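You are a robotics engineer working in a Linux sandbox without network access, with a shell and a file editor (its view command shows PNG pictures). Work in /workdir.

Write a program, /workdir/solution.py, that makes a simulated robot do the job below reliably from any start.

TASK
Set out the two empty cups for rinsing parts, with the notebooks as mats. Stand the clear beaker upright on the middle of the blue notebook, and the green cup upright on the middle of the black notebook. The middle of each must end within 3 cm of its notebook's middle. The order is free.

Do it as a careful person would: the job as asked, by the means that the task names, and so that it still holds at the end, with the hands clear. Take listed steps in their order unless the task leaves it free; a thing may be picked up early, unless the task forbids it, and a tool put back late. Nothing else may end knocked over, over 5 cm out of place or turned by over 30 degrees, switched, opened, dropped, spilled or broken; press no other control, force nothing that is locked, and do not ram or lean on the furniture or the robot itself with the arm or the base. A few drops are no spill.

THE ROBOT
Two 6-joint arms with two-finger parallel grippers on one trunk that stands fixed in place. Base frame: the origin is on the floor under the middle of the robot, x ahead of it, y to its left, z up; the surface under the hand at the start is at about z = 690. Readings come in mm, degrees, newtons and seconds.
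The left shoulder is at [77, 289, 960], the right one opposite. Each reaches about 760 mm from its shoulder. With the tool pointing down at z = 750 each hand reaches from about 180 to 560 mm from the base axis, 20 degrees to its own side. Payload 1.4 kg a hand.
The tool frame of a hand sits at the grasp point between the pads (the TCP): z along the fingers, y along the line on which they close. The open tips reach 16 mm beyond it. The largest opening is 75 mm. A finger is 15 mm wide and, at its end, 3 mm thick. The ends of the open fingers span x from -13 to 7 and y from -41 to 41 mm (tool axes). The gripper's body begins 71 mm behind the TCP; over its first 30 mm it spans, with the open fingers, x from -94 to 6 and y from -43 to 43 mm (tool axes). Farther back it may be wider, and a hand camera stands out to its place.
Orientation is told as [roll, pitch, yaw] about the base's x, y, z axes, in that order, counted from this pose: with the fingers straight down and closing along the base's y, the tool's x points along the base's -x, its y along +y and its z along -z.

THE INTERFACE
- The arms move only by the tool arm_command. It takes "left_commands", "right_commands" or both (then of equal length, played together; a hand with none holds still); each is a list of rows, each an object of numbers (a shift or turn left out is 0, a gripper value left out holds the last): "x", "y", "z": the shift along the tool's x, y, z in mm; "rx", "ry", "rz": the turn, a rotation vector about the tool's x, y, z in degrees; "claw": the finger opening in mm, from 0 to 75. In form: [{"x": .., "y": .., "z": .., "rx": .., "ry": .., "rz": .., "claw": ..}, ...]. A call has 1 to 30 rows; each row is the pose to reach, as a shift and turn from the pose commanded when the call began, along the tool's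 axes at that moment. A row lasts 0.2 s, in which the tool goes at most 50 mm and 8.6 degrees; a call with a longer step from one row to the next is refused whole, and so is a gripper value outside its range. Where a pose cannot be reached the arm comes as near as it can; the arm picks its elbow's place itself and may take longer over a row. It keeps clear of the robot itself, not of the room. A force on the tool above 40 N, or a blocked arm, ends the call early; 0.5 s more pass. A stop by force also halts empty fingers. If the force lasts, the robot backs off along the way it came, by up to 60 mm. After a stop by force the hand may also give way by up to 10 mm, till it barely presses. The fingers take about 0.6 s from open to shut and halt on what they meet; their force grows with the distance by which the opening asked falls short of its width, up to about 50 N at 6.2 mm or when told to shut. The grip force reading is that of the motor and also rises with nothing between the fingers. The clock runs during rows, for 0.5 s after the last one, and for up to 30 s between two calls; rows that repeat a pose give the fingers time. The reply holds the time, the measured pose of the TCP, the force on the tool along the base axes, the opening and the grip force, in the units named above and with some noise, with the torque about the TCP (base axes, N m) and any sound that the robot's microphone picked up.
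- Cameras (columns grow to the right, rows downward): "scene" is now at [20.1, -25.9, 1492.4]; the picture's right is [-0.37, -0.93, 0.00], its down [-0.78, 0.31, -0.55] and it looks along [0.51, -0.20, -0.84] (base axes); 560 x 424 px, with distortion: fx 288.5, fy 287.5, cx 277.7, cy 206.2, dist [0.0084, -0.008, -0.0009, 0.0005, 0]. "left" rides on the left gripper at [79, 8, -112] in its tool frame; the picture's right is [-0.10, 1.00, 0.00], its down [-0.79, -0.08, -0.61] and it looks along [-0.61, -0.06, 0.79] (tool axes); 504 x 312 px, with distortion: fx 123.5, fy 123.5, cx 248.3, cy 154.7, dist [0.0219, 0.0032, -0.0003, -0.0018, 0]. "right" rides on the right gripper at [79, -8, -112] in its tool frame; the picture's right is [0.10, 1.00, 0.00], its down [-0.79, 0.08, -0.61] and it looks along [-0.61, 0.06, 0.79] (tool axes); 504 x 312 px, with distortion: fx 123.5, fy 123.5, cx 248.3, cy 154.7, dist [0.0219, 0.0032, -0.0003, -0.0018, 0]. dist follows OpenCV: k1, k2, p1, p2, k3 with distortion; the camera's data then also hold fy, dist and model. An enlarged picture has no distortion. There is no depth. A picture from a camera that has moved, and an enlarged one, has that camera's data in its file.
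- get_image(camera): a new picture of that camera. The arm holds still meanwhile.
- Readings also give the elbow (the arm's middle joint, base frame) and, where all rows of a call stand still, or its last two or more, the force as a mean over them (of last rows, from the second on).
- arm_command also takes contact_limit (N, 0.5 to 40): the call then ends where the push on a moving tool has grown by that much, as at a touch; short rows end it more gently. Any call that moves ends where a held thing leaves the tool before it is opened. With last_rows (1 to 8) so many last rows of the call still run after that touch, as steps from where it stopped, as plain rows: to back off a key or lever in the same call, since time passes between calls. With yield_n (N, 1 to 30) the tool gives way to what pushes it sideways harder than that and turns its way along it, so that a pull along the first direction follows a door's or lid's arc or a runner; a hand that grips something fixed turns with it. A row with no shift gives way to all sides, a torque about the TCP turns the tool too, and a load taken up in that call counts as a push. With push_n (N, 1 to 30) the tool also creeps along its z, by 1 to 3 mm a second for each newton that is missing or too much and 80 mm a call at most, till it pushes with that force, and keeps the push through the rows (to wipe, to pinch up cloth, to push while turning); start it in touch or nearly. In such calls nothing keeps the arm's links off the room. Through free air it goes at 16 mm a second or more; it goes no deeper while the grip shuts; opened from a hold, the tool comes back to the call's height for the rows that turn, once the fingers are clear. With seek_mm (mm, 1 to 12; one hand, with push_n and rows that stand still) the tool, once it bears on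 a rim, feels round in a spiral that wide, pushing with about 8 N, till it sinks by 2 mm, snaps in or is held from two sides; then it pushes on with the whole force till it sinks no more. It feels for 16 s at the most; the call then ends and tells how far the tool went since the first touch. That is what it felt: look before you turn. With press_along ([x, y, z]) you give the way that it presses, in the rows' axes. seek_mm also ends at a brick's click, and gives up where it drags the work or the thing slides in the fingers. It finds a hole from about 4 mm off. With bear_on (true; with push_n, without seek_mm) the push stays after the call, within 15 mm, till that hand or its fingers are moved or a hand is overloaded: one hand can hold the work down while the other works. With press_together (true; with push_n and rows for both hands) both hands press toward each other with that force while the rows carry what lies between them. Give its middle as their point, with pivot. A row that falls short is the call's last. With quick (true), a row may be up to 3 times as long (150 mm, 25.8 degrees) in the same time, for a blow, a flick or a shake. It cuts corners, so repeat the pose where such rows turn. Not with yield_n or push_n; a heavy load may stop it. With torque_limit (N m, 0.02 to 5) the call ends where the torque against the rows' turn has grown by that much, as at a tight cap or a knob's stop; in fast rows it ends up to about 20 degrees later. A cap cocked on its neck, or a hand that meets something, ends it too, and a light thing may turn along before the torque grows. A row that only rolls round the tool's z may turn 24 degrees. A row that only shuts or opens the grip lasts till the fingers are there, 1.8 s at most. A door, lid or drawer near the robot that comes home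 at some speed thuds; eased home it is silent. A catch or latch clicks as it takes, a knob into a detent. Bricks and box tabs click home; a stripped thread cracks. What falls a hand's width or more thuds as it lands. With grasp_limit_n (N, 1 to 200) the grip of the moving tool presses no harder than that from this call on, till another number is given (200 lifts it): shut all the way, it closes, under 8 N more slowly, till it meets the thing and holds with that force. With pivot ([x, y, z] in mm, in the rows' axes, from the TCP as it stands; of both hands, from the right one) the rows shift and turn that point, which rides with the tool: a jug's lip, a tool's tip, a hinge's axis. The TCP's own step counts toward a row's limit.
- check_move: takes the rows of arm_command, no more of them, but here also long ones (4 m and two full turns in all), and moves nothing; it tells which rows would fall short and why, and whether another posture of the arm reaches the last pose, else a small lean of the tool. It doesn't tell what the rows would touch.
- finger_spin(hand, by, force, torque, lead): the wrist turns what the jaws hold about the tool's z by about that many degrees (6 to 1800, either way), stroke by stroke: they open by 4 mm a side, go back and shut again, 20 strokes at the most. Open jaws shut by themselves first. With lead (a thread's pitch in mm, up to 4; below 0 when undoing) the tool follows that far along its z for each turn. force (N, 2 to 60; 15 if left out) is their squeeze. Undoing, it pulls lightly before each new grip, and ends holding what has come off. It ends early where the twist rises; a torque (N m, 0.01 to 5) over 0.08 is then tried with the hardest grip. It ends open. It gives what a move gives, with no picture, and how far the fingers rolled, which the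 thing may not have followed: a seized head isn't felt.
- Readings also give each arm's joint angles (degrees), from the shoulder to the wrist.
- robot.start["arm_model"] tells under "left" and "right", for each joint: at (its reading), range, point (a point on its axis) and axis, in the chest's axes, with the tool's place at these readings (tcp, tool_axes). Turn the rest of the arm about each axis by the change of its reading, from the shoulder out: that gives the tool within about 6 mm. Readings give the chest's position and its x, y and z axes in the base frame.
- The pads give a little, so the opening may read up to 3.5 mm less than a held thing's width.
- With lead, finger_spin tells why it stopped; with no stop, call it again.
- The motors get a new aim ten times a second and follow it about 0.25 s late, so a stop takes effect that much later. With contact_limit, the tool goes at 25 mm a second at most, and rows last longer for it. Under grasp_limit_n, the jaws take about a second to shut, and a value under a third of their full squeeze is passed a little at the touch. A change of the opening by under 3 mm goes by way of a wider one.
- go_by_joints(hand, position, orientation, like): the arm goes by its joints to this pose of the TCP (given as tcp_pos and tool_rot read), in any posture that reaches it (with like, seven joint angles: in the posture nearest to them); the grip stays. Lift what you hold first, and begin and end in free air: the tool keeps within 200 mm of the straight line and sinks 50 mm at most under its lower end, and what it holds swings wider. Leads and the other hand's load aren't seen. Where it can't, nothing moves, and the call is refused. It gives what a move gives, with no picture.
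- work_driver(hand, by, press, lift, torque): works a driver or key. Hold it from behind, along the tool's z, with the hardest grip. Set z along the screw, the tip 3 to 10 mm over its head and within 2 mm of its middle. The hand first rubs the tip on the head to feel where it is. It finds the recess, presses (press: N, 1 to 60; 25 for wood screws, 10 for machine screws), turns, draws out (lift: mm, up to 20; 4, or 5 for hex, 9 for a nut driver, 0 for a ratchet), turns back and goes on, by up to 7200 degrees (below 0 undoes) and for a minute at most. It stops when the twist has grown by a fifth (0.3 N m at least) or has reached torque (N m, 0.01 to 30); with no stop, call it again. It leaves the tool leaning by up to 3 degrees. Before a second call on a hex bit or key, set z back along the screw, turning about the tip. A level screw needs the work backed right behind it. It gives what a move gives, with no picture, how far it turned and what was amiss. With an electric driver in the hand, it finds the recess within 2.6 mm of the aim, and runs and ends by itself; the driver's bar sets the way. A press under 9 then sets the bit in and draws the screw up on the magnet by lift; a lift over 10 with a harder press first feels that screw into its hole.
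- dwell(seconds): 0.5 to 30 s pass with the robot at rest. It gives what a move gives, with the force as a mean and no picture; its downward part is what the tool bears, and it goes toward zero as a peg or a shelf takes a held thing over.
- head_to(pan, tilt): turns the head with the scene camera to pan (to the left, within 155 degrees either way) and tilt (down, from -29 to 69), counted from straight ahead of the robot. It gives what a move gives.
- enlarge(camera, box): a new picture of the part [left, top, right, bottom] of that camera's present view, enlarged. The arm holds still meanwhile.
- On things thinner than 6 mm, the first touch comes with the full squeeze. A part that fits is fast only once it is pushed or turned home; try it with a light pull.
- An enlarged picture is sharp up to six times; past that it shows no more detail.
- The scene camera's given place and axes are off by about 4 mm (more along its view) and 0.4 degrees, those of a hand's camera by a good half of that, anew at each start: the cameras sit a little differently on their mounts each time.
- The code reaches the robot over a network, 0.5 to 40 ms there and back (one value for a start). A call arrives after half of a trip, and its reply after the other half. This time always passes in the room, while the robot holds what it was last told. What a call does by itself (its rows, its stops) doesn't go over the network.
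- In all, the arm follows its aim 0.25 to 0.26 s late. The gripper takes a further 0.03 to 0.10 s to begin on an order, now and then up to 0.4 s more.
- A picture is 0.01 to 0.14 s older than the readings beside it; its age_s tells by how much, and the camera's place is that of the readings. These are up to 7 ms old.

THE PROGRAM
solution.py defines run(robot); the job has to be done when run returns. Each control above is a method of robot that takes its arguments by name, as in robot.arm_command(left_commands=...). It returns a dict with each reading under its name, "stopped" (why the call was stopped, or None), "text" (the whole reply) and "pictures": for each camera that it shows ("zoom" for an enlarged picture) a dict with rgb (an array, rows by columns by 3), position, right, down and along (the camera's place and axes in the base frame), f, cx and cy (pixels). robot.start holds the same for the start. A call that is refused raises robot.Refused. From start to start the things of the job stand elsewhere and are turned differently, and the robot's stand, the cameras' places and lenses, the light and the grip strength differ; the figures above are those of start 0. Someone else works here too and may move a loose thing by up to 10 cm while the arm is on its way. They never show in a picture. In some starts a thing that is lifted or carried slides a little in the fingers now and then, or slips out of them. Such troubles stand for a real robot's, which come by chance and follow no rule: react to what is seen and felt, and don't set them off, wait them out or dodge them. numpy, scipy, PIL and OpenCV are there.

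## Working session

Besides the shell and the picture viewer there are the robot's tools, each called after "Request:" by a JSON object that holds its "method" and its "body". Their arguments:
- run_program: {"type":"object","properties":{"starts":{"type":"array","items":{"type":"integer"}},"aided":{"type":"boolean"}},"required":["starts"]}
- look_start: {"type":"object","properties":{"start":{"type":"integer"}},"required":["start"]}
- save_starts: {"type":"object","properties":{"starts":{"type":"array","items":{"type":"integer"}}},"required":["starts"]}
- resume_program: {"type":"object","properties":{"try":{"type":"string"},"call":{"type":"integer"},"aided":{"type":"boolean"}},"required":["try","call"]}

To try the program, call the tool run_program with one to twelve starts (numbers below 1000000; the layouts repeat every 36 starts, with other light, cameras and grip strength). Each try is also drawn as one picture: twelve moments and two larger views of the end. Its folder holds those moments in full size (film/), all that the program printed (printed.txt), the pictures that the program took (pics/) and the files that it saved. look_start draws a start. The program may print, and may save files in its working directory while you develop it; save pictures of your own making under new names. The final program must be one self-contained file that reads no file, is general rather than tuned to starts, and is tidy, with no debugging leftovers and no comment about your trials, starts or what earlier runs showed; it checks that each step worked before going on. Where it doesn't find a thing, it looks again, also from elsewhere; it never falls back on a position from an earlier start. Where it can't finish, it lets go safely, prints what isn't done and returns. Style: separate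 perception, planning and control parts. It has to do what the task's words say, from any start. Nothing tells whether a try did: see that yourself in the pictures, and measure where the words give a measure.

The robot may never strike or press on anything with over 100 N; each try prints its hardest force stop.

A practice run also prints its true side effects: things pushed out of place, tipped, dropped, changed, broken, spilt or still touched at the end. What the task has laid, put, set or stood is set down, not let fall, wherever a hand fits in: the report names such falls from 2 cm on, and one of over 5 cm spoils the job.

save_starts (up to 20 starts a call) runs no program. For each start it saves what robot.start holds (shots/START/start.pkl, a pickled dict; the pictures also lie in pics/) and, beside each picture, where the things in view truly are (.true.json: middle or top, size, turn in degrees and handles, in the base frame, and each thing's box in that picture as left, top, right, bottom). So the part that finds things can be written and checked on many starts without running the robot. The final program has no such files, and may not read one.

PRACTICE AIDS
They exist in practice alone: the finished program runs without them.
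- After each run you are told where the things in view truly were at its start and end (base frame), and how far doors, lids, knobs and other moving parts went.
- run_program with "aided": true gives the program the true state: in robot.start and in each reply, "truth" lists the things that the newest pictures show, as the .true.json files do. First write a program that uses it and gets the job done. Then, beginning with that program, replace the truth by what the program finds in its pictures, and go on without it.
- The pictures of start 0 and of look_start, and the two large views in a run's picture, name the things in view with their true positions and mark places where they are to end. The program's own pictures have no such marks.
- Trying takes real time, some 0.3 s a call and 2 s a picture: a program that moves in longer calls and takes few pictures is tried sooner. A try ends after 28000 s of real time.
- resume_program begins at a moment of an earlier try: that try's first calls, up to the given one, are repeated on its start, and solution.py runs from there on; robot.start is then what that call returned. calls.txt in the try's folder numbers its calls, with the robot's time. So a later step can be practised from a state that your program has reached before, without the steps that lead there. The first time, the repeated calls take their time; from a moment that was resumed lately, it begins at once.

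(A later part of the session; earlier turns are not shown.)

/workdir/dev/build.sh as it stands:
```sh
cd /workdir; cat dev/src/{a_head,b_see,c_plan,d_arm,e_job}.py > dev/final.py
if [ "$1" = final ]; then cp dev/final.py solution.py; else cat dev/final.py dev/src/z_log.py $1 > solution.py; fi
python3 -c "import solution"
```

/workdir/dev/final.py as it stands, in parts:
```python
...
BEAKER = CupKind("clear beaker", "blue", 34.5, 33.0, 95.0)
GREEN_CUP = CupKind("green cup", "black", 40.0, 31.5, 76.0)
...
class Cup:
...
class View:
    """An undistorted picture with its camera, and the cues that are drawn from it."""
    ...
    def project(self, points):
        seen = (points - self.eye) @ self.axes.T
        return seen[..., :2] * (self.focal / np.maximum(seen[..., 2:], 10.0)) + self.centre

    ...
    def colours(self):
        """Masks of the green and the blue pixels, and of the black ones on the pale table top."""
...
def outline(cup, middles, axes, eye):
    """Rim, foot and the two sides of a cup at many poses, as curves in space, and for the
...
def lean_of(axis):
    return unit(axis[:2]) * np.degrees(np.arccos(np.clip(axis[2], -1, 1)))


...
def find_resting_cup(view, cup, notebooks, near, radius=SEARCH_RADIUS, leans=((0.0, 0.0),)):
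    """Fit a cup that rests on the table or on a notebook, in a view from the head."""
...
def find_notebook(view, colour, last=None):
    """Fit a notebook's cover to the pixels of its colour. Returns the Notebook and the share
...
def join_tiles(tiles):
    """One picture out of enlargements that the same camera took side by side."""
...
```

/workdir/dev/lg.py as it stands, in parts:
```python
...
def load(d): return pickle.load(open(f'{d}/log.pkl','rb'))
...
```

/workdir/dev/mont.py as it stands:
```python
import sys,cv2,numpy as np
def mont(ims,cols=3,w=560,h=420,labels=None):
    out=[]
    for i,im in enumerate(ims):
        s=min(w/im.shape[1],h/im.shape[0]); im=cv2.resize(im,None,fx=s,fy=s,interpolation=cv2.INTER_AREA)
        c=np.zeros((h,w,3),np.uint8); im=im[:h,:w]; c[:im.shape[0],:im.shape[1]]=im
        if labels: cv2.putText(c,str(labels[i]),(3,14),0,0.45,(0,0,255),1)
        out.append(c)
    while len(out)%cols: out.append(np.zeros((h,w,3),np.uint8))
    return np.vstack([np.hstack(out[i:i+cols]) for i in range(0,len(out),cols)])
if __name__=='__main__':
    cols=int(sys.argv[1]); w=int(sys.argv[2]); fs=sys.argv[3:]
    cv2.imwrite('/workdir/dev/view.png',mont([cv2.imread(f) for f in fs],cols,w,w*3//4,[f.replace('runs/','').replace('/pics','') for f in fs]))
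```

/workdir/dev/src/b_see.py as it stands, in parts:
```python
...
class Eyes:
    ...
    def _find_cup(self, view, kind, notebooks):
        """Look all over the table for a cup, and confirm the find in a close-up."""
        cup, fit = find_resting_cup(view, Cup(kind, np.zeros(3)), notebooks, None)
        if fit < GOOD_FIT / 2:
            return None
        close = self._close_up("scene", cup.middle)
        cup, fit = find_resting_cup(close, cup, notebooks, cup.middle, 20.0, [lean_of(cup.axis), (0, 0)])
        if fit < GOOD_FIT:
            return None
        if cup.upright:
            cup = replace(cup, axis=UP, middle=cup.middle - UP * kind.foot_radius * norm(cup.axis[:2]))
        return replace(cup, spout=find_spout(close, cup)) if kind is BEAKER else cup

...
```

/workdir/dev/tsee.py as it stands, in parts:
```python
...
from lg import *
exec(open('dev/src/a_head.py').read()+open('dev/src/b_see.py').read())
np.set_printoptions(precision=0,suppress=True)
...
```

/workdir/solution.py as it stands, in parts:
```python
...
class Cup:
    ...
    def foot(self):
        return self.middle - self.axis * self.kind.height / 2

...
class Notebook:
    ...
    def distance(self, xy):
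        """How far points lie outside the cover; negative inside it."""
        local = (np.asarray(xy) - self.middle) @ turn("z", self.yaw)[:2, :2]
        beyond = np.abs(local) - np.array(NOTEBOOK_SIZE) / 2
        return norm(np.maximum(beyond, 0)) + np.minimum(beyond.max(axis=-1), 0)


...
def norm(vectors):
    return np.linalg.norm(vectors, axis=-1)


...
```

```bash
cd /workdir && bash dev/build.sh final && wc -l solution.py && awk 'length>118{print FILENAME": "FNR": "length}' solution.py; python3 -m pyflakes solution.py 2>&1 | head; python3 - <<'E'
import ast,re,collections
src=open('/workdir/solution.py').read(); t=ast.parse(src)
names=set()
for n in ast.walk(t):
    if isinstance(n,(ast.FunctionDef,ast.ClassDef)): names.add(n.name)
    if isinstance(n,ast.Name) and isinstance(n.ctx,ast.Store): names.add(n.id)
    if isinstance(n,ast.Attribute) and isinstance(n.ctx,ast.Store): names.add(n.attr)
    if isinstance(n,ast.alias): names.add(n.asname or n.name)
    if isinstance(n,ast.arg): names.add(n.arg)
c=collections.Counter(re.findall(r'\w+',src))
print('used once:',[n for n in names if c[n]<2])
E
grep -n "truth\|open(\|pickle\|sleep\|print(" solution.py; sed -n '/^class Job/,$p' solution.py
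```

```text
1145 solution.py
python3.13: No module named pyflakes
used once: []
1035:            print(f"{transfer.pinch.kind.name}: {setback}")
1139:                print(f"Done: the {kind.name} stands {miss:.0f} mm from the {kind.mat} notebook's middle.")
1141:                print(f"Not done: the {kind.name} is not seen upright on the {kind.mat} notebook's middle.")
class Job:
    """Looks, moves one cup, and looks again, until both cups are seen in their places."""

    ROUNDS = 14
    LEG = 110.0          # a carry pauses for a look after this distance
    ARM_ERROR = 19.0     # a cup met farther than this from where the head saw it may have been moved
    SAFE_SLIDE = 13.0    # a cup that has sunk farther in the fingers is gripped anew
    WELL_PLACED = 20.0   # a cup farther than this from the notebook's middle is set again
    PLACED = 26.0        # the task's limit, less the error of measuring

    def __init__(self, robot):
        self.robot = robot
        self.arms = {side: Arm(robot, side) for side in SIDES}
        self.planner = Planner({side: arm.reach for side, arm in self.arms.items()})
        self.eyes = Eyes(robot)
        self.table = Table()
        self.last_offset = dict.fromkeys(SIDES, np.zeros(2))

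    def run(self):
        set_down = dict.fromkeys(CUP_KINDS, 0)
        idle_looks = 0
        self._look()
        for _ in range(self.ROUNDS):
            waiting = [kind for kind in CUP_KINDS
                       if self.table.miss(kind) > (self.WELL_PLACED if set_down[kind] < 3 else self.PLACED)]
            if not waiting or idle_looks == 2:
                break
            transfer = self.planner.next_transfer(self.table, waiting)
            idle_looks = 0 if transfer else idle_looks + 1
            if transfer:
                set_down[transfer.pinch.kind] += self._attempt(transfer)
            self._look()
        self._report()

    def _look(self):
        for arm in self.arms.values():
            arm.park()
        self.table = self.eyes.survey(self.robot.dwell(seconds=0.5), self.table)

    def _attempt(self, transfer):
        """Try one transfer and end with the hand empty. Tells whether it went through."""
        arm = self.arms[transfer.side]
        try:
            self._pick(arm, transfer)
            self._deliver(arm, transfer)
            return True
        except Setback as setback:
            print(f"{transfer.pinch.kind.name}: {setback}")
            self.planner.note_failure(transfer)
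            return False
        finally:
            arm.let_go()

    def _pick(self, arm, transfer):
        """Close in on the cup under the hand camera's eye, and pinch its wall."""
        cup, heading = self.table.cups[transfer.pinch.kind], transfer.pick_heading

        def above(rise):
            return transfer.pinch.tool(cup.middle + rise * cup.axis, cup_frame(cup, heading))

        def take_aim(expected, reach):
            found = self.eyes.sight(arm.side, expected, reach)
            if found is None:
                raise Setback("it is not where it was seen")
            transfer.pinch = transfer.pinch.corrected(cup, found, heading)
            return found

        arm.travel(*above(HOVER), claw=OPEN_GAP)
        seen = take_aim(cup, 26.0)
        for _ in range(3):
            arm.home_in(*above(LOW_HOVER))
            before, seen = seen, take_aim(seen, 10.0)
            if norm(seen.rim - before.rim) < 6.0:
                break
        else:
            raise Setback("no two looks at it agree")
        self._check_unmoved(arm.side, (seen.rim - cup.rim)[:2])
        arm.home_in(*above(0.0))
        if norm(arm.pose()[0] - above(0.0)[0]) > 3.0:
            arm.home_in(*above(0.0))
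        if norm(arm.pose()[0] - above(0.0)[0]) > 8.0:
            raise Setback("the fingers did not get down over its wall")
        arm.grip(seen)
        if not arm.holding:
            raise Setback("the fingers missed its wall")
        transfer.pinch.shift += arm.pose()[0] - above(0.0)[0]

    def _check_unmoved(self, side, offset):
        """An offset between the views of head and hand is the arm's own if it is small or recurs."""
        last, self.last_offset[side] = self.last_offset[side], offset
        if min(norm(offset), norm(offset - last)) > self.ARM_ERROR:
            raise Setback("it may have been moved")

    def _carry(self, arm, transfer):
        """Bring the cup toward its notebook, leg by leg, looking at table and grip between the
        legs. Returns the last stance, and whether that is over the notebook's middle."""
        kind, gripped = transfer.pinch.kind, arm.load
        leg = transfer.pick_stance()[None]
        for _ in range(12):
            self._hold_at(arm, transfer, leg)
            stance = leg[-1]
            middle, frame = transfer.carried(stance)
            self.eyes.update(self.table, arm.readings, Cup(kind, middle, frame[:, 2]))
            goal = self.table.notebooks[kind.mat].middle
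            sunk = self._watch_grip(arm, transfer.pinch, gripped)
            if norm(goal - stance[:2]) < 1.0:
                return stance, True
            if sunk > self.SAFE_SLIDE and self.planner.can_regrip(self.table, kind, stance[:2]):
                raise Setback("it has slid down in the fingers")
            leg = transfer.plan_leg(stance, goal, self.LEG)
            if leg is None:
                break
        return stance, False

    def _deliver(self, arm, transfer):
        """Stand the held cup on its notebook; where that fails, take it back to where it stood."""
        origin = transfer.pick_stance()
        stance, arrived = self._carry(arm, transfer)
        if arrived and arm.touch_down():
            arm.release()
            return
        self._hold_at(arm, transfer, stance[None])
        route_cost, route = transfer.plan_route(stance, origin)
        if np.isfinite(route_cost):
            self._hold_at(arm, transfer, route)
        raise Setback("it could not be set on its notebook")

    def _watch_grip(self, arm, pinch, gripped):
        """Make up for how the cup has moved in the fingers, and tell how far it has sunk."""
        seen = self.eyes.sight_held(arm.side, arm.load.out_of_frame(*arm.pose()))
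        if seen:
            arm.load = seen.into_frame(*arm.pose())
        change = arm.load.middle - gripped.middle - pinch.slide
        if norm(change) > 5.0:
            pinch.slide += change
            arm.shift(-arm.aim_axes @ change)
        return -dot(pinch.slide, gripped.axis)

    @staticmethod
    def _hold_at(arm, transfer, stances):
        """Move the held cup through the stances, and make up for the arm's sag at the end."""
        positions, axes = transfer.pinch.tool(*transfer.carried(stances))
        arm.follow(list(zip(positions + 3.0 * UP, axes)), 12.0)
        arm.rise_to(positions[-1, 2])
        if not arm.holding:
            raise Setback("it slipped out of the fingers")

    def _report(self):
        for kind in CUP_KINDS:
            miss = self.table.miss(kind)
            if miss <= self.PLACED:
                print(f"Done: the {kind.name} stands {miss:.0f} mm from the {kind.mat} notebook's middle.")
            else:
                print(f"Not done: the {kind.name} is not seen upright on the {kind.mat} notebook's middle.")


def run(robot):
    Job(robot).run()
```

Request:
{"method": "run_program", "body": {"starts": [1000,1001,1002,1003,1004,1005,1006,1007,1008,1009,1010,1011]}}

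```text
start 1000: the program ran to its end; ended at 128 s after 119 calls; force stops 0; side effects: none; picture: runs/018_start1000/film.png
truly, at the start (base frame, mm): lab beaker middle [351.0, -118.0, 737.0], turned 82.0 degrees; log book middle [649.0, -151.0, 696.0], turned 131.0 degrees; scrap cup middle [435.0, 66.0, 728.0], turned -49.0 degrees; notebook middle [535.0, 344.0, 696.0], turned 89.0 degrees; rinse bottle cap middle [450.0, -274.0, 819.0], turned -90.0 degrees; rinse bottle middle [450.0, -274.0, 758.0], turned -90.0 degrees
truly, at the end (base frame, mm): lab beaker middle [646.0, -141.0, 750.0], turned 63.0 degrees; log book middle [649.0, -151.0, 696.0], turned 131.0 degrees; scrap cup middle [534.0, 343.0, 741.0], turned -7.0 degrees; notebook middle [535.0, 344.0, 696.0], turned 89.0 degrees; rinse bottle cap middle [450.0, -274.0, 819.0], turned -90.0 degrees; teaching panel stop button middle [507.0, 670.0, 772.0], slid to 0.0 (shut 0.0, open 5.0); rinse bottle middle [450.0, -274.0, 758.0], turned -90.0 degrees; teaching panel middle [447.0, 772.0, 730.0], turned -86.0 degrees
truly, parts that move: teaching panel stop button slides from 0 (shut) to 5 (open) mm: 0 at the start, 0 to 0 on the way, 0 at the end; spare teaching panel stop button slides from 0 (shut) to 5 (open) mm: 0 at the start, 0 to 0 on the way, 0 at the end
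Done: the clear beaker stands 9 mm from the blue notebook's middle.
Done: the green cup stands 2 mm from the black notebook's middle.

start 1001: the program ran to its end; ended at 137 s after 124 calls; force stops 0; side effects: none; picture: runs/018_start1001/film.png
truly, at the start (base frame, mm): lab beaker middle [421.0, 0.0, 737.0], turned 5.0 degrees; log book middle [626.0, 63.0, 696.0], turned 18.0 degrees; scrap cup middle [343.0, 287.0, 728.0], turned 5.0 degrees; notebook middle [550.0, 412.0, 696.0], turned -84.0 degrees; rinse bottle cap middle [450.0, -155.0, 819.0], turned -90.0 degrees; rinse bottle middle [450.0, -155.0, 758.0], turned -90.0 degrees
truly, at the end (base frame, mm): lab beaker middle [627.0, 67.0, 750.0], turned 22.0 degrees; log book middle [626.0, 63.0, 696.0], turned 18.0 degrees; scrap cup middle [557.0, 412.0, 741.0], turned 4.0 degrees; notebook middle [550.0, 412.0, 696.0], turned -84.0 degrees; teaching panel stop button middle [507.0, 720.0, 772.0], slid to 0.0 (shut 0.0, open 5.0); rinse bottle cap middle [450.0, -155.0, 819.0], turned -90.0 degrees; teaching panel middle [447.0, 822.0, 730.0], turned -86.0 degrees
truly, parts that move: teaching panel stop button slides from 0 (shut) to 5 (open) mm: 0 at the start, 0 to 0 on the way, 0 at the end; spare teaching panel stop button slides from 0 (shut) to 5 (open) mm: 0 at the start, 0 to 0 on the way, 0 at the end
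green cup: it is not where it was seen
Done: the clear beaker stands 4 mm from the blue notebook's middle.
Done: the green cup stands 5 mm from the black notebook's middle.

start 1002: the program ran to its end; ended at 135 s after 127 calls; force stops 0; side effects: none; picture: runs/018_start1002/film.png
truly, at the start (base frame, mm): lab beaker middle [410.0, -176.0, 737.0], turned 137.0 degrees; log book middle [777.0, -338.0, 696.0], turned 173.0 degrees; scrap cup middle [419.0, 38.0, 728.0], turned -78.0 degrees; notebook middle [680.0, -20.0, 696.0], turned 178.0 degrees; rinse bottle cap middle [500.0, -526.0, 819.0], turned -90.0 degrees
truly, at the end (base frame, mm): lab beaker middle [775.0, -330.0, 750.0], turned 119.0 degrees; log book middle [777.0, -338.0, 696.0], turned 173.0 degrees; scrap cup middle [673.0, -13.0, 741.0], turned -119.0 degrees; notebook middle [680.0, -20.0, 696.0], turned 178.0 degrees; rinse bottle cap middle [500.0, -526.0, 819.0], turned -90.0 degrees; rinse bottle middle [500.0, -526.0, 758.0], turned -90.0 degrees; teaching panel stop button middle [557.0, 620.0, 772.0], slid to 0.0 (shut 0.0, open 5.0); teaching panel middle [497.0, 722.0, 730.0], turned -86.0 degrees
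truly, parts that move: teaching panel stop button slides from 0 (shut) to 5 (open) mm: 0 at the start, 0 to 0 on the way, 0 at the end; spare teaching panel stop button slides from 0 (shut) to 5 (open) mm: 0 at the start, 0 to 0 on the way, 0 at the end
Done: the clear beaker stands 9 mm from the blue notebook's middle.
Done: the green cup stands 7 mm from the black notebook's middle.

start 1003: the program ran to its end; ended at 154 s after 138 calls; force stops 0; side effects: none; picture: runs/018_start1003/film.png
truly, at the start (base frame, mm): lab beaker middle [414.0, 82.0, 737.0], turned -125.0 degrees; log book middle [649.0, -24.0, 696.0], turned 113.0 degrees; scrap cup middle [439.0, 283.0, 728.0], turned -97.0 degrees; notebook middle [659.0, 242.0, 696.0], turned -91.0 degrees; rinse bottle cap middle [450.0, -319.0, 819.0], turned -90.0 degrees; rinse bottle middle [450.0, -319.0, 758.0], turned -90.0 degrees
truly, at the end (base frame, mm): lab beaker middle [639.0, -16.0, 750.0], turned -165.0 degrees; log book middle [649.0, -24.0, 696.0], turned 113.0 degrees; scrap cup middle [662.0, 244.0, 741.0], turned -101.0 degrees; notebook middle [659.0, 242.0, 696.0], turned -91.0 degrees; rinse bottle cap middle [450.0, -319.0, 819.0], turned -90.0 degrees; teaching panel stop button middle [507.0, 620.0, 772.0], slid to 0.0 (shut 0.0, open 5.0); rinse bottle middle [450.0, -319.0, 758.0], turned -90.0 degrees; teaching panel middle [447.0, 722.0, 730.0], turned -86.0 degrees
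truly, parts that move: teaching panel stop button slides from 0 (shut) to 5 (open) mm: 0 at the start, 0 to 0 on the way, 0 at the end; spare teaching panel stop button slides from 0 (shut) to 5 (open) mm: 0 at the start, 0 to 0 on the way, 0 at the end; robot stop box button slides from 0 (shut) to 5 (open) mm: 0 at the start, 0 to 0 on the way, 0 at the end
clear beaker: it may have been moved
Done: the clear beaker stands 9 mm from the blue notebook's middle.
Done: the green cup stands 4 mm from the black notebook's middle.

start 1004: the program ran to its end; ended at 261 s after 243 calls; force stops 0; side effects: none; picture: runs/018_start1004/film.png
truly, at the start (base frame, mm): lab beaker middle [433.0, -110.0, 737.0], turned -30.0 degrees; log book middle [630.0, -189.0, 696.0], turned -102.0 degrees; scrap cup middle [381.0, 251.0, 728.0], turned -124.0 degrees; notebook middle [631.0, 269.0, 696.0], turned 51.0 degrees; rinse bottle cap middle [450.0, -327.0, 819.0], turned -90.0 degrees; rinse bottle middle [450.0, -327.0, 758.0], turned -90.0 degrees
truly, at the end (base frame, mm): lab beaker middle [630.0, -171.0, 750.0], turned -63.0 degrees; log book middle [630.0, -189.0, 696.0], turned -102.0 degrees; scrap cup middle [640.0, 261.0, 741.0], turned -111.0 degrees; notebook middle [631.0, 269.0, 696.0], turned 51.0 degrees; rinse bottle cap middle [450.0, -327.0, 819.0], turned -90.0 degrees; rinse bottle middle [450.0, -327.0, 758.0], turned -90.0 degrees; teaching panel stop button middle [507.0, 670.0, 772.0], slid to 0.0 (shut 0.0, open 5.0); teaching panel middle [447.0, 772.0, 730.0], turned -86.0 degrees
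truly, parts that move: teaching panel stop button slides from 0 (shut) to 5 (open) mm: 0 at the start, 0 to 0 on the way, 0 at the end; spare teaching panel stop button slides from 0 (shut) to 5 (open) mm: 0 at the start, 0 to 0 on the way, 0 at the end; robot stop box button slides from 0 (shut) to 5 (open) mm: 0 at the start, 0 to 0 on the way, 0 at the end
Done: the clear beaker stands 18 mm from the blue notebook's middle.
Done: the green cup stands 11 mm from the black notebook's middle.

start 1005: the program ran to its end; ended at 131 s after 120 calls; force stops 0; side effects: none; picture: runs/018_start1005/film.png
truly, at the start (base frame, mm): lab beaker middle [410.0, 51.0, 737.0], turned 164.0 degrees; log book middle [687.0, -110.0, 696.0], turned 91.0 degrees; scrap cup middle [470.0, 275.0, 728.0], turned 128.0 degrees; notebook middle [652.0, 76.0, 696.0], turned 87.0 degrees; rinse bottle cap middle [483.0, -320.0, 819.0], turned -90.0 degrees; rinse bottle middle [483.0, -320.0, 758.0], turned -90.0 degrees
truly, at the end (base frame, mm): lab beaker middle [674.0, -100.0, 750.0], turned 138.0 degrees; log book middle [687.0, -110.0, 696.0], turned 91.0 degrees; scrap cup middle [663.0, 84.0, 741.0], turned 133.0 degrees; notebook middle [652.0, 76.0, 696.0], turned 87.0 degrees; rinse bottle cap middle [483.0, -320.0, 819.0], turned -90.0 degrees; rinse bottle middle [483.0, -320.0, 758.0], turned -90.0 degrees; teaching panel stop button middle [507.0, 720.0, 772.0], slid to 0.0 (shut 0.0, open 5.0); teaching panel middle [447.0, 822.0, 730.0], turned -86.0 degrees
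truly, parts that move: teaching panel stop button slides from 0 (shut) to 5 (open) mm: 0 at the start, 0 to 0 on the way, 0 at the end; spare teaching panel stop button slides from 0 (shut) to 5 (open) mm: 0 at the start, 0 to 0 on the way, 0 at the end
Done: the clear beaker stands 15 mm from the blue notebook's middle.
Done: the green cup stands 9 mm from the black notebook's middle.

start 1006: the program ran to its end; ended at 145 s after 134 calls; force stops 0; side effects: none; picture: runs/018_start1006/film.png
truly, at the start (base frame, mm): lab beaker middle [366.0, 146.0, 737.0], turned 32.0 degrees; log book middle [623.0, 56.0, 696.0], turned 109.0 degrees; scrap cup middle [427.0, 410.0, 728.0], turned -92.0 degrees; notebook middle [685.0, 367.0, 696.0], turned -87.0 degrees; rinse bottle cap middle [450.0, -184.0, 819.0], turned -90.0 degrees; rinse bottle middle [450.0, -184.0, 758.0], turned -90.0 degrees
truly, at the end (base frame, mm): lab beaker middle [623.0, 53.0, 750.0], turned 65.0 degrees; log book middle [623.0, 56.0, 696.0], turned 109.0 degrees; scrap cup middle [688.0, 372.0, 741.0], turned -66.0 degrees; notebook middle [685.0, 367.0, 696.0], turned -87.0 degrees; teaching panel stop button middle [507.0, 720.0, 772.0], slid to 0.0 (shut 0.0, open 5.0); rinse bottle cap middle [450.0, -184.0, 819.0], turned -90.0 degrees; rinse bottle middle [450.0, -184.0, 758.0], turned -90.0 degrees; teaching panel middle [447.0, 822.0, 730.0], turned -86.0 degrees
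truly, parts that move: teaching panel stop button slides from 0 (shut) to 5 (open) mm: 0 at the start, 0 to 0 on the way, 0 at the end; spare teaching panel stop button slides from 0 (shut) to 5 (open) mm: 0 at the start, 0 to 0 on the way, 0 at the end; robot stop box button slides from 0 (shut) to 5 (open) mm: 0 at the start, 0 to 0 on the way, 0 at the end
clear beaker: it is not where it was seen
Done: the clear beaker stands 5 mm from the blue notebook's middle.
Done: the green cup stands 7 mm from the black notebook's middle.

start 1007: the program ran to its end; ended at 130 s after 120 calls; force stops 0; side effects: none; picture: runs/018_start1007/film.png
truly, at the start (base frame, mm): lab beaker middle [477.0, -209.0, 737.0], turned 12.0 degrees; log book middle [617.0, -359.0, 696.0], turned 89.0 degrees; scrap cup middle [409.0, -52.0, 728.0], turned -77.0 degrees; notebook middle [726.0, -95.0, 696.0], turned -84.0 degrees; rinse bottle cap middle [500.0, -595.0, 819.0], turned -90.0 degrees
truly, at the end (base frame, mm): lab beaker middle [622.0, -353.0, 750.0], turned -9.0 degrees; log book middle [617.0, -359.0, 696.0], turned 89.0 degrees; scrap cup middle [739.0, -94.0, 741.0], turned -111.0 degrees; notebook middle [726.0, -95.0, 696.0], turned -84.0 degrees; rinse bottle cap middle [500.0, -595.0, 819.0], turned -90.0 degrees; rinse bottle middle [500.0, -595.0, 758.0], turned -90.0 degrees; teaching panel stop button middle [557.0, 620.0, 772.0], slid to 0.0 (shut 0.0, open 5.0); teaching panel middle [497.0, 722.0, 730.0], turned -86.0 degrees
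truly, parts that move: teaching panel stop button slides from 0 (shut) to 5 (open) mm: 0 at the start, 0 to 0 on the way, 0 at the end; spare teaching panel stop button slides from 0 (shut) to 5 (open) mm: 0 at the start, 0 to 0 on the way, 0 at the end
Done: the clear beaker stands 8 mm from the blue notebook's middle.
Done: the green cup stands 13 mm from the black notebook's middle.

start 1008: the program ran to its end; ended at 128 s after 121 calls; force stops 0; side effects: none; picture: runs/018_start1008/film.png
truly, at the start (base frame, mm): lab beaker middle [470.0, -136.0, 737.0], turned 103.0 degrees; log book middle [639.0, -292.0, 696.0], turned 177.0 degrees; scrap cup middle [323.0, 57.0, 728.0], turned 20.0 degrees; notebook middle [607.0, 14.0, 696.0], turned 82.0 degrees; rinse bottle cap middle [400.0, -506.0, 819.0], turned -90.0 degrees; rinse bottle middle [400.0, -506.0, 758.0], turned -90.0 degrees
truly, at the end (base frame, mm): lab beaker middle [636.0, -284.0, 750.0], turned 89.0 degrees; log book middle [639.0, -292.0, 696.0], turned 177.0 degrees; scrap cup middle [611.0, 2.0, 741.0], turned 60.0 degrees; notebook middle [607.0, 14.0, 696.0], turned 82.0 degrees; rinse bottle cap middle [400.0, -506.0, 819.0], turned -90.0 degrees; rinse bottle middle [400.0, -506.0, 758.0], turned -90.0 degrees; teaching panel stop button middle [457.0, 670.0, 772.0], slid to 0.0 (shut 0.0, open 5.0); teaching panel middle [397.0, 772.0, 730.0], turned -86.0 degrees
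truly, parts that move: teaching panel stop button slides from 0 (shut) to 5 (open) mm: 0 at the start, 0 to 0 on the way, 0 at the end; spare teaching panel stop button slides from 0 (shut) to 5 (open) mm: 0 at the start, 0 to 0 on the way, 0 at the end
Done: the clear beaker stands 9 mm from the blue notebook's middle.
Done: the green cup stands 15 mm from the black notebook's middle.

start 1009: the program ran to its end; ended at 171 s after 163 calls; force stops 0; side effects: none; picture: runs/018_start1009/film.png
truly, at the start (base frame, mm): lab beaker middle [400.0, -139.0, 737.0], turned -137.0 degrees; log book middle [718.0, -320.0, 696.0], turned 83.0 degrees; scrap cup middle [408.0, 7.0, 728.0], turned 9.0 degrees; notebook middle [579.0, 4.0, 696.0], turned -20.0 degrees; rinse bottle cap middle [500.0, -542.0, 819.0], turned -90.0 degrees; rinse bottle middle [500.0, -542.0, 758.0], turned -90.0 degrees
truly, at the end (base frame, mm): lab beaker middle [711.0, -312.0, 750.0], turned 177.0 degrees; log book middle [718.0, -320.0, 696.0], turned 83.0 degrees; scrap cup middle [580.0, -10.0, 741.0], turned 35.0 degrees; notebook middle [579.0, 4.0, 696.0], turned -20.0 degrees; rinse bottle cap middle [500.0, -542.0, 819.0], turned -90.0 degrees; rinse bottle middle [500.0, -542.0, 758.0], turned -90.0 degrees; teaching panel stop button middle [557.0, 670.0, 772.0], slid to 0.0 (shut 0.0, open 5.0); teaching panel middle [497.0, 772.0, 730.0], turned -86.0 degrees
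truly, parts that move: teaching panel stop button slides from 0 (shut) to 5 (open) mm: 0 at the start, 0 to 0 on the way, 0 at the end
clear beaker: it has slid down in the fingers
Done: the clear beaker stands 6 mm from the blue notebook's middle.
Done: the green cup stands 14 mm from the black notebook's middle.

start 1010: the program ran to its end; ended at 136 s after 127 calls; force stops 0; side effects: none; picture: runs/018_start1010/film.png
truly, at the start (base frame, mm): lab beaker middle [396.0, -302.0, 737.0], turned -135.0 degrees; log book middle [631.0, -346.0, 696.0], turned -70.0 degrees; scrap cup middle [359.0, 130.0, 728.0], turned -169.0 degrees; notebook middle [542.0, 68.0, 696.0], turned 7.0 degrees; rinse bottle cap middle [450.0, -468.0, 819.0], turned -90.0 degrees; rinse bottle middle [450.0, -468.0, 758.0], turned -90.0 degrees
truly, at the end (base frame, mm): lab beaker middle [634.0, -345.0, 750.0], turned -54.0 degrees; log book middle [631.0, -346.0, 696.0], turned -70.0 degrees; scrap cup middle [548.0, 63.0, 741.0], turned 179.0 degrees; notebook middle [542.0, 68.0, 696.0], turned 7.0 degrees; rinse bottle cap middle [450.0, -468.0, 819.0], turned -90.0 degrees; rinse bottle middle [450.0, -468.0, 758.0], turned -90.0 degrees; teaching panel stop button middle [506.0, 620.0, 772.0], slid to 0.0 (shut 0.0, open 5.0); teaching panel middle [447.0, 722.0, 730.0], turned -86.0 degrees
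truly, parts that move: teaching panel stop button slides from 0 (shut) to 5 (open) mm: 0 at the start, 0 to 0 on the way, 0 at the end
clear beaker: it is not where it was seen
Done: the clear beaker stands 4 mm from the blue notebook's middle.
Done: the green cup stands 8 mm from the black notebook's middle.

start 1011: the program ran to its end; ended at 180 s after 159 calls; force stops 0; side effects: none; picture: runs/018_start1011/film.png
truly, at the start (base frame, mm): lab beaker middle [421.0, -154.0, 737.0], turned 105.0 degrees; log book middle [628.0, -235.0, 696.0], turned 98.0 degrees; scrap cup middle [439.0, -27.0, 728.0], turned 41.0 degrees; notebook middle [655.0, 168.0, 696.0], turned 44.0 degrees; rinse bottle cap middle [500.0, -469.0, 819.0], turned -90.0 degrees; rinse bottle middle [500.0, -469.0, 758.0], turned -90.0 degrees
truly, at the end (base frame, mm): lab beaker middle [628.0, -228.0, 750.0], turned 99.0 degrees; log book middle [628.0, -235.0, 696.0], turned 98.0 degrees; scrap cup middle [664.0, 160.0, 741.0], turned 29.0 degrees; notebook middle [655.0, 168.0, 696.0], turned 44.0 degrees; rinse bottle cap middle [500.0, -469.0, 819.0], turned -90.0 degrees; rinse bottle middle [500.0, -469.0, 758.0], turned -90.0 degrees; teaching panel stop button middle [557.0, 670.0, 772.0], slid to 0.0 (shut 0.0, open 5.0); teaching panel middle [497.0, 772.0, 730.0], turned -86.0 degrees
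truly, parts that move: teaching panel stop button slides from 0 (shut) to 5 (open) mm: 0 at the start, 0 to 0 on the way, 0 at the end; spare teaching panel stop button slides from 0 (shut) to 5 (open) mm: 0 at the start, 0 to 0 on the way, 0 at the end
green cup: it is not where it was seen
clear beaker: it has slid down in the fingers
Done: the clear beaker stands 4 mm from the blue notebook's middle.
Done: the green cup stands 11 mm from the black notebook's middle.
```

View /workdir/runs/018_start1004/film.png

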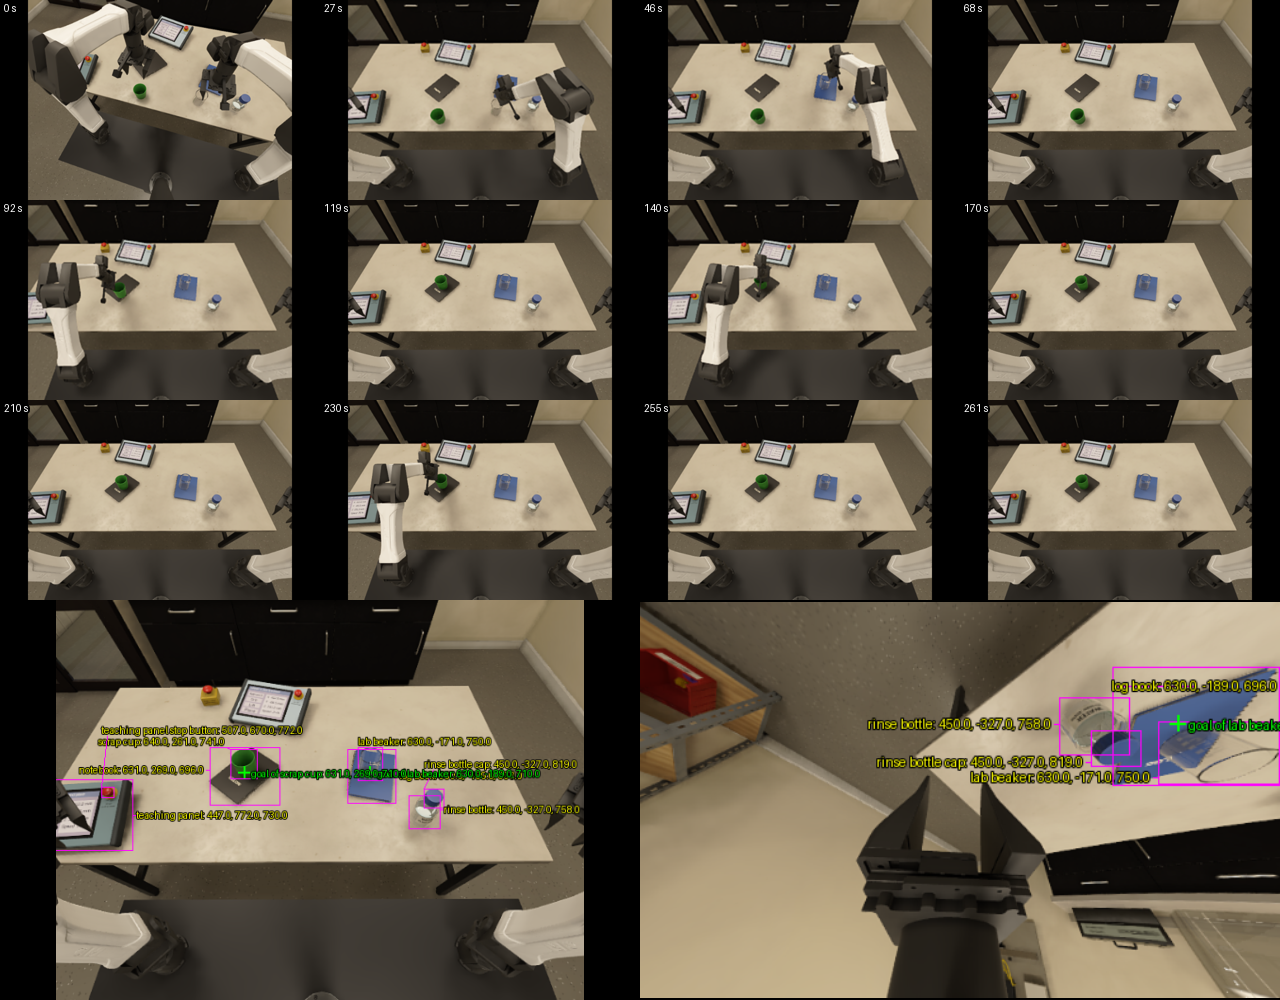

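```bash
cd /workdir && cp solution.py dev/solution_018.py && ls runs/018_start1004; ls runs/018_start1004/pics | wc -l; ls runs/018_start1004/pics | head -8
```

```text
calls.txt
film
film.png
pics
printed.txt
solution.py
260
000_left.json
000_left.png
000_right.json
000_right.png
000_scene.json
000_scene.png
006_scene.json
006_scene.png
```

```bash
cd /workdir && grep -n "dwell" runs/018_start1004/calls.txt; ls runs/018_start1004/pics | grep png | sed -n 50,75p | tr '\n' ' '; cat runs/018_start1004/pics/$(ls runs/018_start1004/pics | grep json | sed -n 6p)
```

```text
3:3 8.0 s dwell
52:52 62.7 s dwell
107:107 118.8 s dwell
150:150 166.3 s dwell
193:193 210.2 s dwell
236:236 255.1 s dwell
092_zoom.png 095_scene.png 096_zoom.png 097_zoom.png 098_left.png 099_zoom.png 101_scene.png 102_zoom.png 103_zoom.png 104_left.png 105_zoom.png 124_scene.png 125_zoom.png 126_zoom.png 127_scene.png 128_zoom.png 129_scene.png 130_zoom.png 132_left.png 133_zoom.png 136_left.png 137_zoom.png 144_scene.png 145_zoom.png 146_zoom.png 147_left.png {"position": [24.7, -0.1, 1492.1], "right": [-0.0014, -1.0, 0.0], "down": [-0.8389, 0.0012, -0.5443], "along": [0.5443, -0.0008, -0.8389], "f": 613.5, "cx": 10.6, "cy": 188.7, "age_s": 0.038}
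```

```bash
cd /workdir && cat > dev/tre.py <<'E'
import sys,glob,json,os; sys.path.insert(0,'/workdir/dev')
from final import *
from mont import mont
d=sys.argv[1]; fs=sorted(glob.glob(d+'/pics/*.png'))[3:]
def P(f):
    p=json.load(open(f[:-3]+'json')); p['rgb']=cv2.imread(f)[:,:,::-1].copy(); return p
k=[f.split('_')[-1][0] for f in fs]; s=''.join(k); ims=[];names=[]
import re
for m in re.finditer('szzszsz',s):
    i=m.start(); v=View(join_tiles([P(fs[i+1]),P(fs[i+2])]))
    books={c:find_notebook(v,c) for c in ('blue','black')}; nb={c:b[0] for c,b in books.items()}
    print(os.path.basename(fs[i]),{c:(b[0].middle.round().tolist(),round(float(b[1]),2)) for c,b in books.items()})
    for kind,j in ((BEAKER,4),(GREEN_CUP,6)):
        cup,fit=find_resting_cup(v,Cup(kind,np.zeros(3)),nb,None)
        close=View(join_tiles([P(fs[i+j])]))
        c2,f2=find_resting_cup(close,cup,nb,cup.middle,20.,[lean_of(cup.axis),(0,0)])
        print('   ',kind.name,cup.middle.round(),lean_of(cup.axis).round(),'%.2f'%fit,'->',c2.middle.round(),lean_of(c2.axis).round(1),'%.2f'%f2)
        if kind is GREEN_CUP:
            im=close.rgb.astype(np.uint8)[:,:,::-1].copy(); im2=im.copy(); im2[close.colours['green']]=(0,255,0)
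            for cv in outline(c2,c2.middle[None],c2.axis[None],close.eye)[:4]: cv2.polylines(im2,[close.project(cv[0]).astype(np.int32)],False,(0,0,255),1)
            ims+=[im,im2]; names+=[i,i]
cv2.imwrite('/workdir/dev/view.png',mont(ims[-8:],4,380,380,names[-8:]))
E
python3 dev/tre.py runs/018_start1004
```

```text
006_scene.png {'blue': ([628.0, -200.0], 0.99), 'black': ([630.0, 268.0], 0.95)}
    clear beaker [ 432. -120.  738.] [-0.  1.] 0.83 -> [ 433. -119.  738.] [-0.9  0.4] 0.89
    green cup [377. 247. 729.] [2. 1.] 0.93 -> [376. 246. 730.] [2.3 1.8] 0.90
062_scene.png {'blue': ([630.0, -200.0], 0.94), 'black': ([630.0, 268.0], 0.95)}
    clear beaker [ 631. -181.  751.] [-0.  1.] 0.87 -> [ 632. -182.  752.] [-1.5  1.3] 0.88
    green cup [377. 247. 729.] [2. 2.] 0.95 -> [376. 246. 730.] [2.3 1.8] 0.91
124_scene.png {'blue': ([630.0, -200.0], 0.94), 'black': ([630.0, 265.0], 0.69)}
    clear beaker [ 632. -181.  751.] [-0.  0.] 0.87 -> [ 632. -182.  752.] [-1.4  1.7] 0.88
    green cup [631. 260. 744.] [5. 3.] 0.88 -> [631. 261. 745.] [7.  3.3] 0.81
171_scene.png {'blue': ([630.0, -200.0], 0.94), 'black': ([630.0, 265.0], 0.68)}
    clear beaker [ 631. -181.  751.] [0. 1.] 0.86 -> [ 632. -182.  752.] [-1.3  1.6] 0.87
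    green cup [627. 258. 744.] [5. 3.] 0.84 -> [627. 258. 745.] [7.7 3.8] 0.82
216_scene.png {'blue': ([630.0, -200.0], 0.94), 'black': ([630.0, 265.0], 0.68)}
    clear beaker [ 632. -181.  751.] [-0.  0.] 0.86 -> [ 632. -182.  752.] [-1.5  1.3] 0.88
    green cup [630. 257. 744.] [5. 3.] 0.83 -> [630. 257. 745.] [6.9 3.1] 0.82
261_scene.png {'blue': ([630.0, -200.0], 0.94), 'black': ([630.0, 265.0], 0.69)}
    clear beaker [ 632. -181.  751.] [-0.  1.] 0.87 -> [ 632. -182.  752.] [-1.6  2. ] 0.88
    green cup [635. 255. 744.] [6. 2.] 0.84 -> [636. 255. 744.] [5.4 2.8] 0.80
```

View /workdir/dev/view.png

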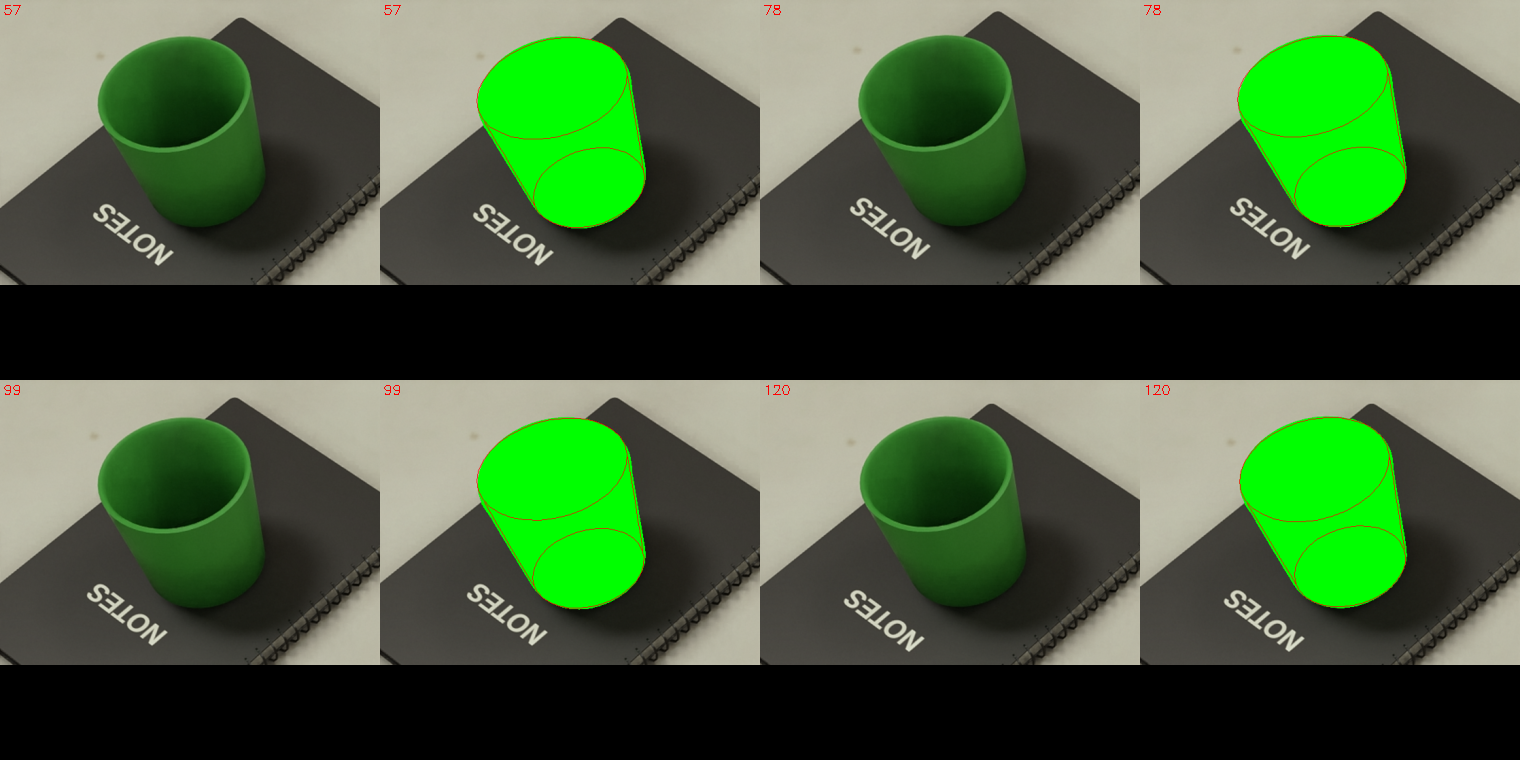

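```bash
cd /workdir && python3 - <<'E'
def sub(f,a,b):
    s=open(f).read(); assert s.count(a)==1,(f,a,s.count(a)); open(f,'w').write(s.replace(a,b))
sub('dev/src/b_see.py','''        if cup.upright:
            cup = replace''','''        # Only a notebook's edge can keep a cup leaning; elsewhere a slight lean is the fit's error.
        at_edge = any(abs(book.distance(cup.foot[:2])) < kind.foot_radius + 8.0 for book in notebooks.values())
        if cup.upright or (not at_edge and norm(lean_of(cup.axis)) < 18.0):
            cup = replace''')
E
bash dev/build.sh final; awk 'length>118' solution.py
```

```text
(no output)
```

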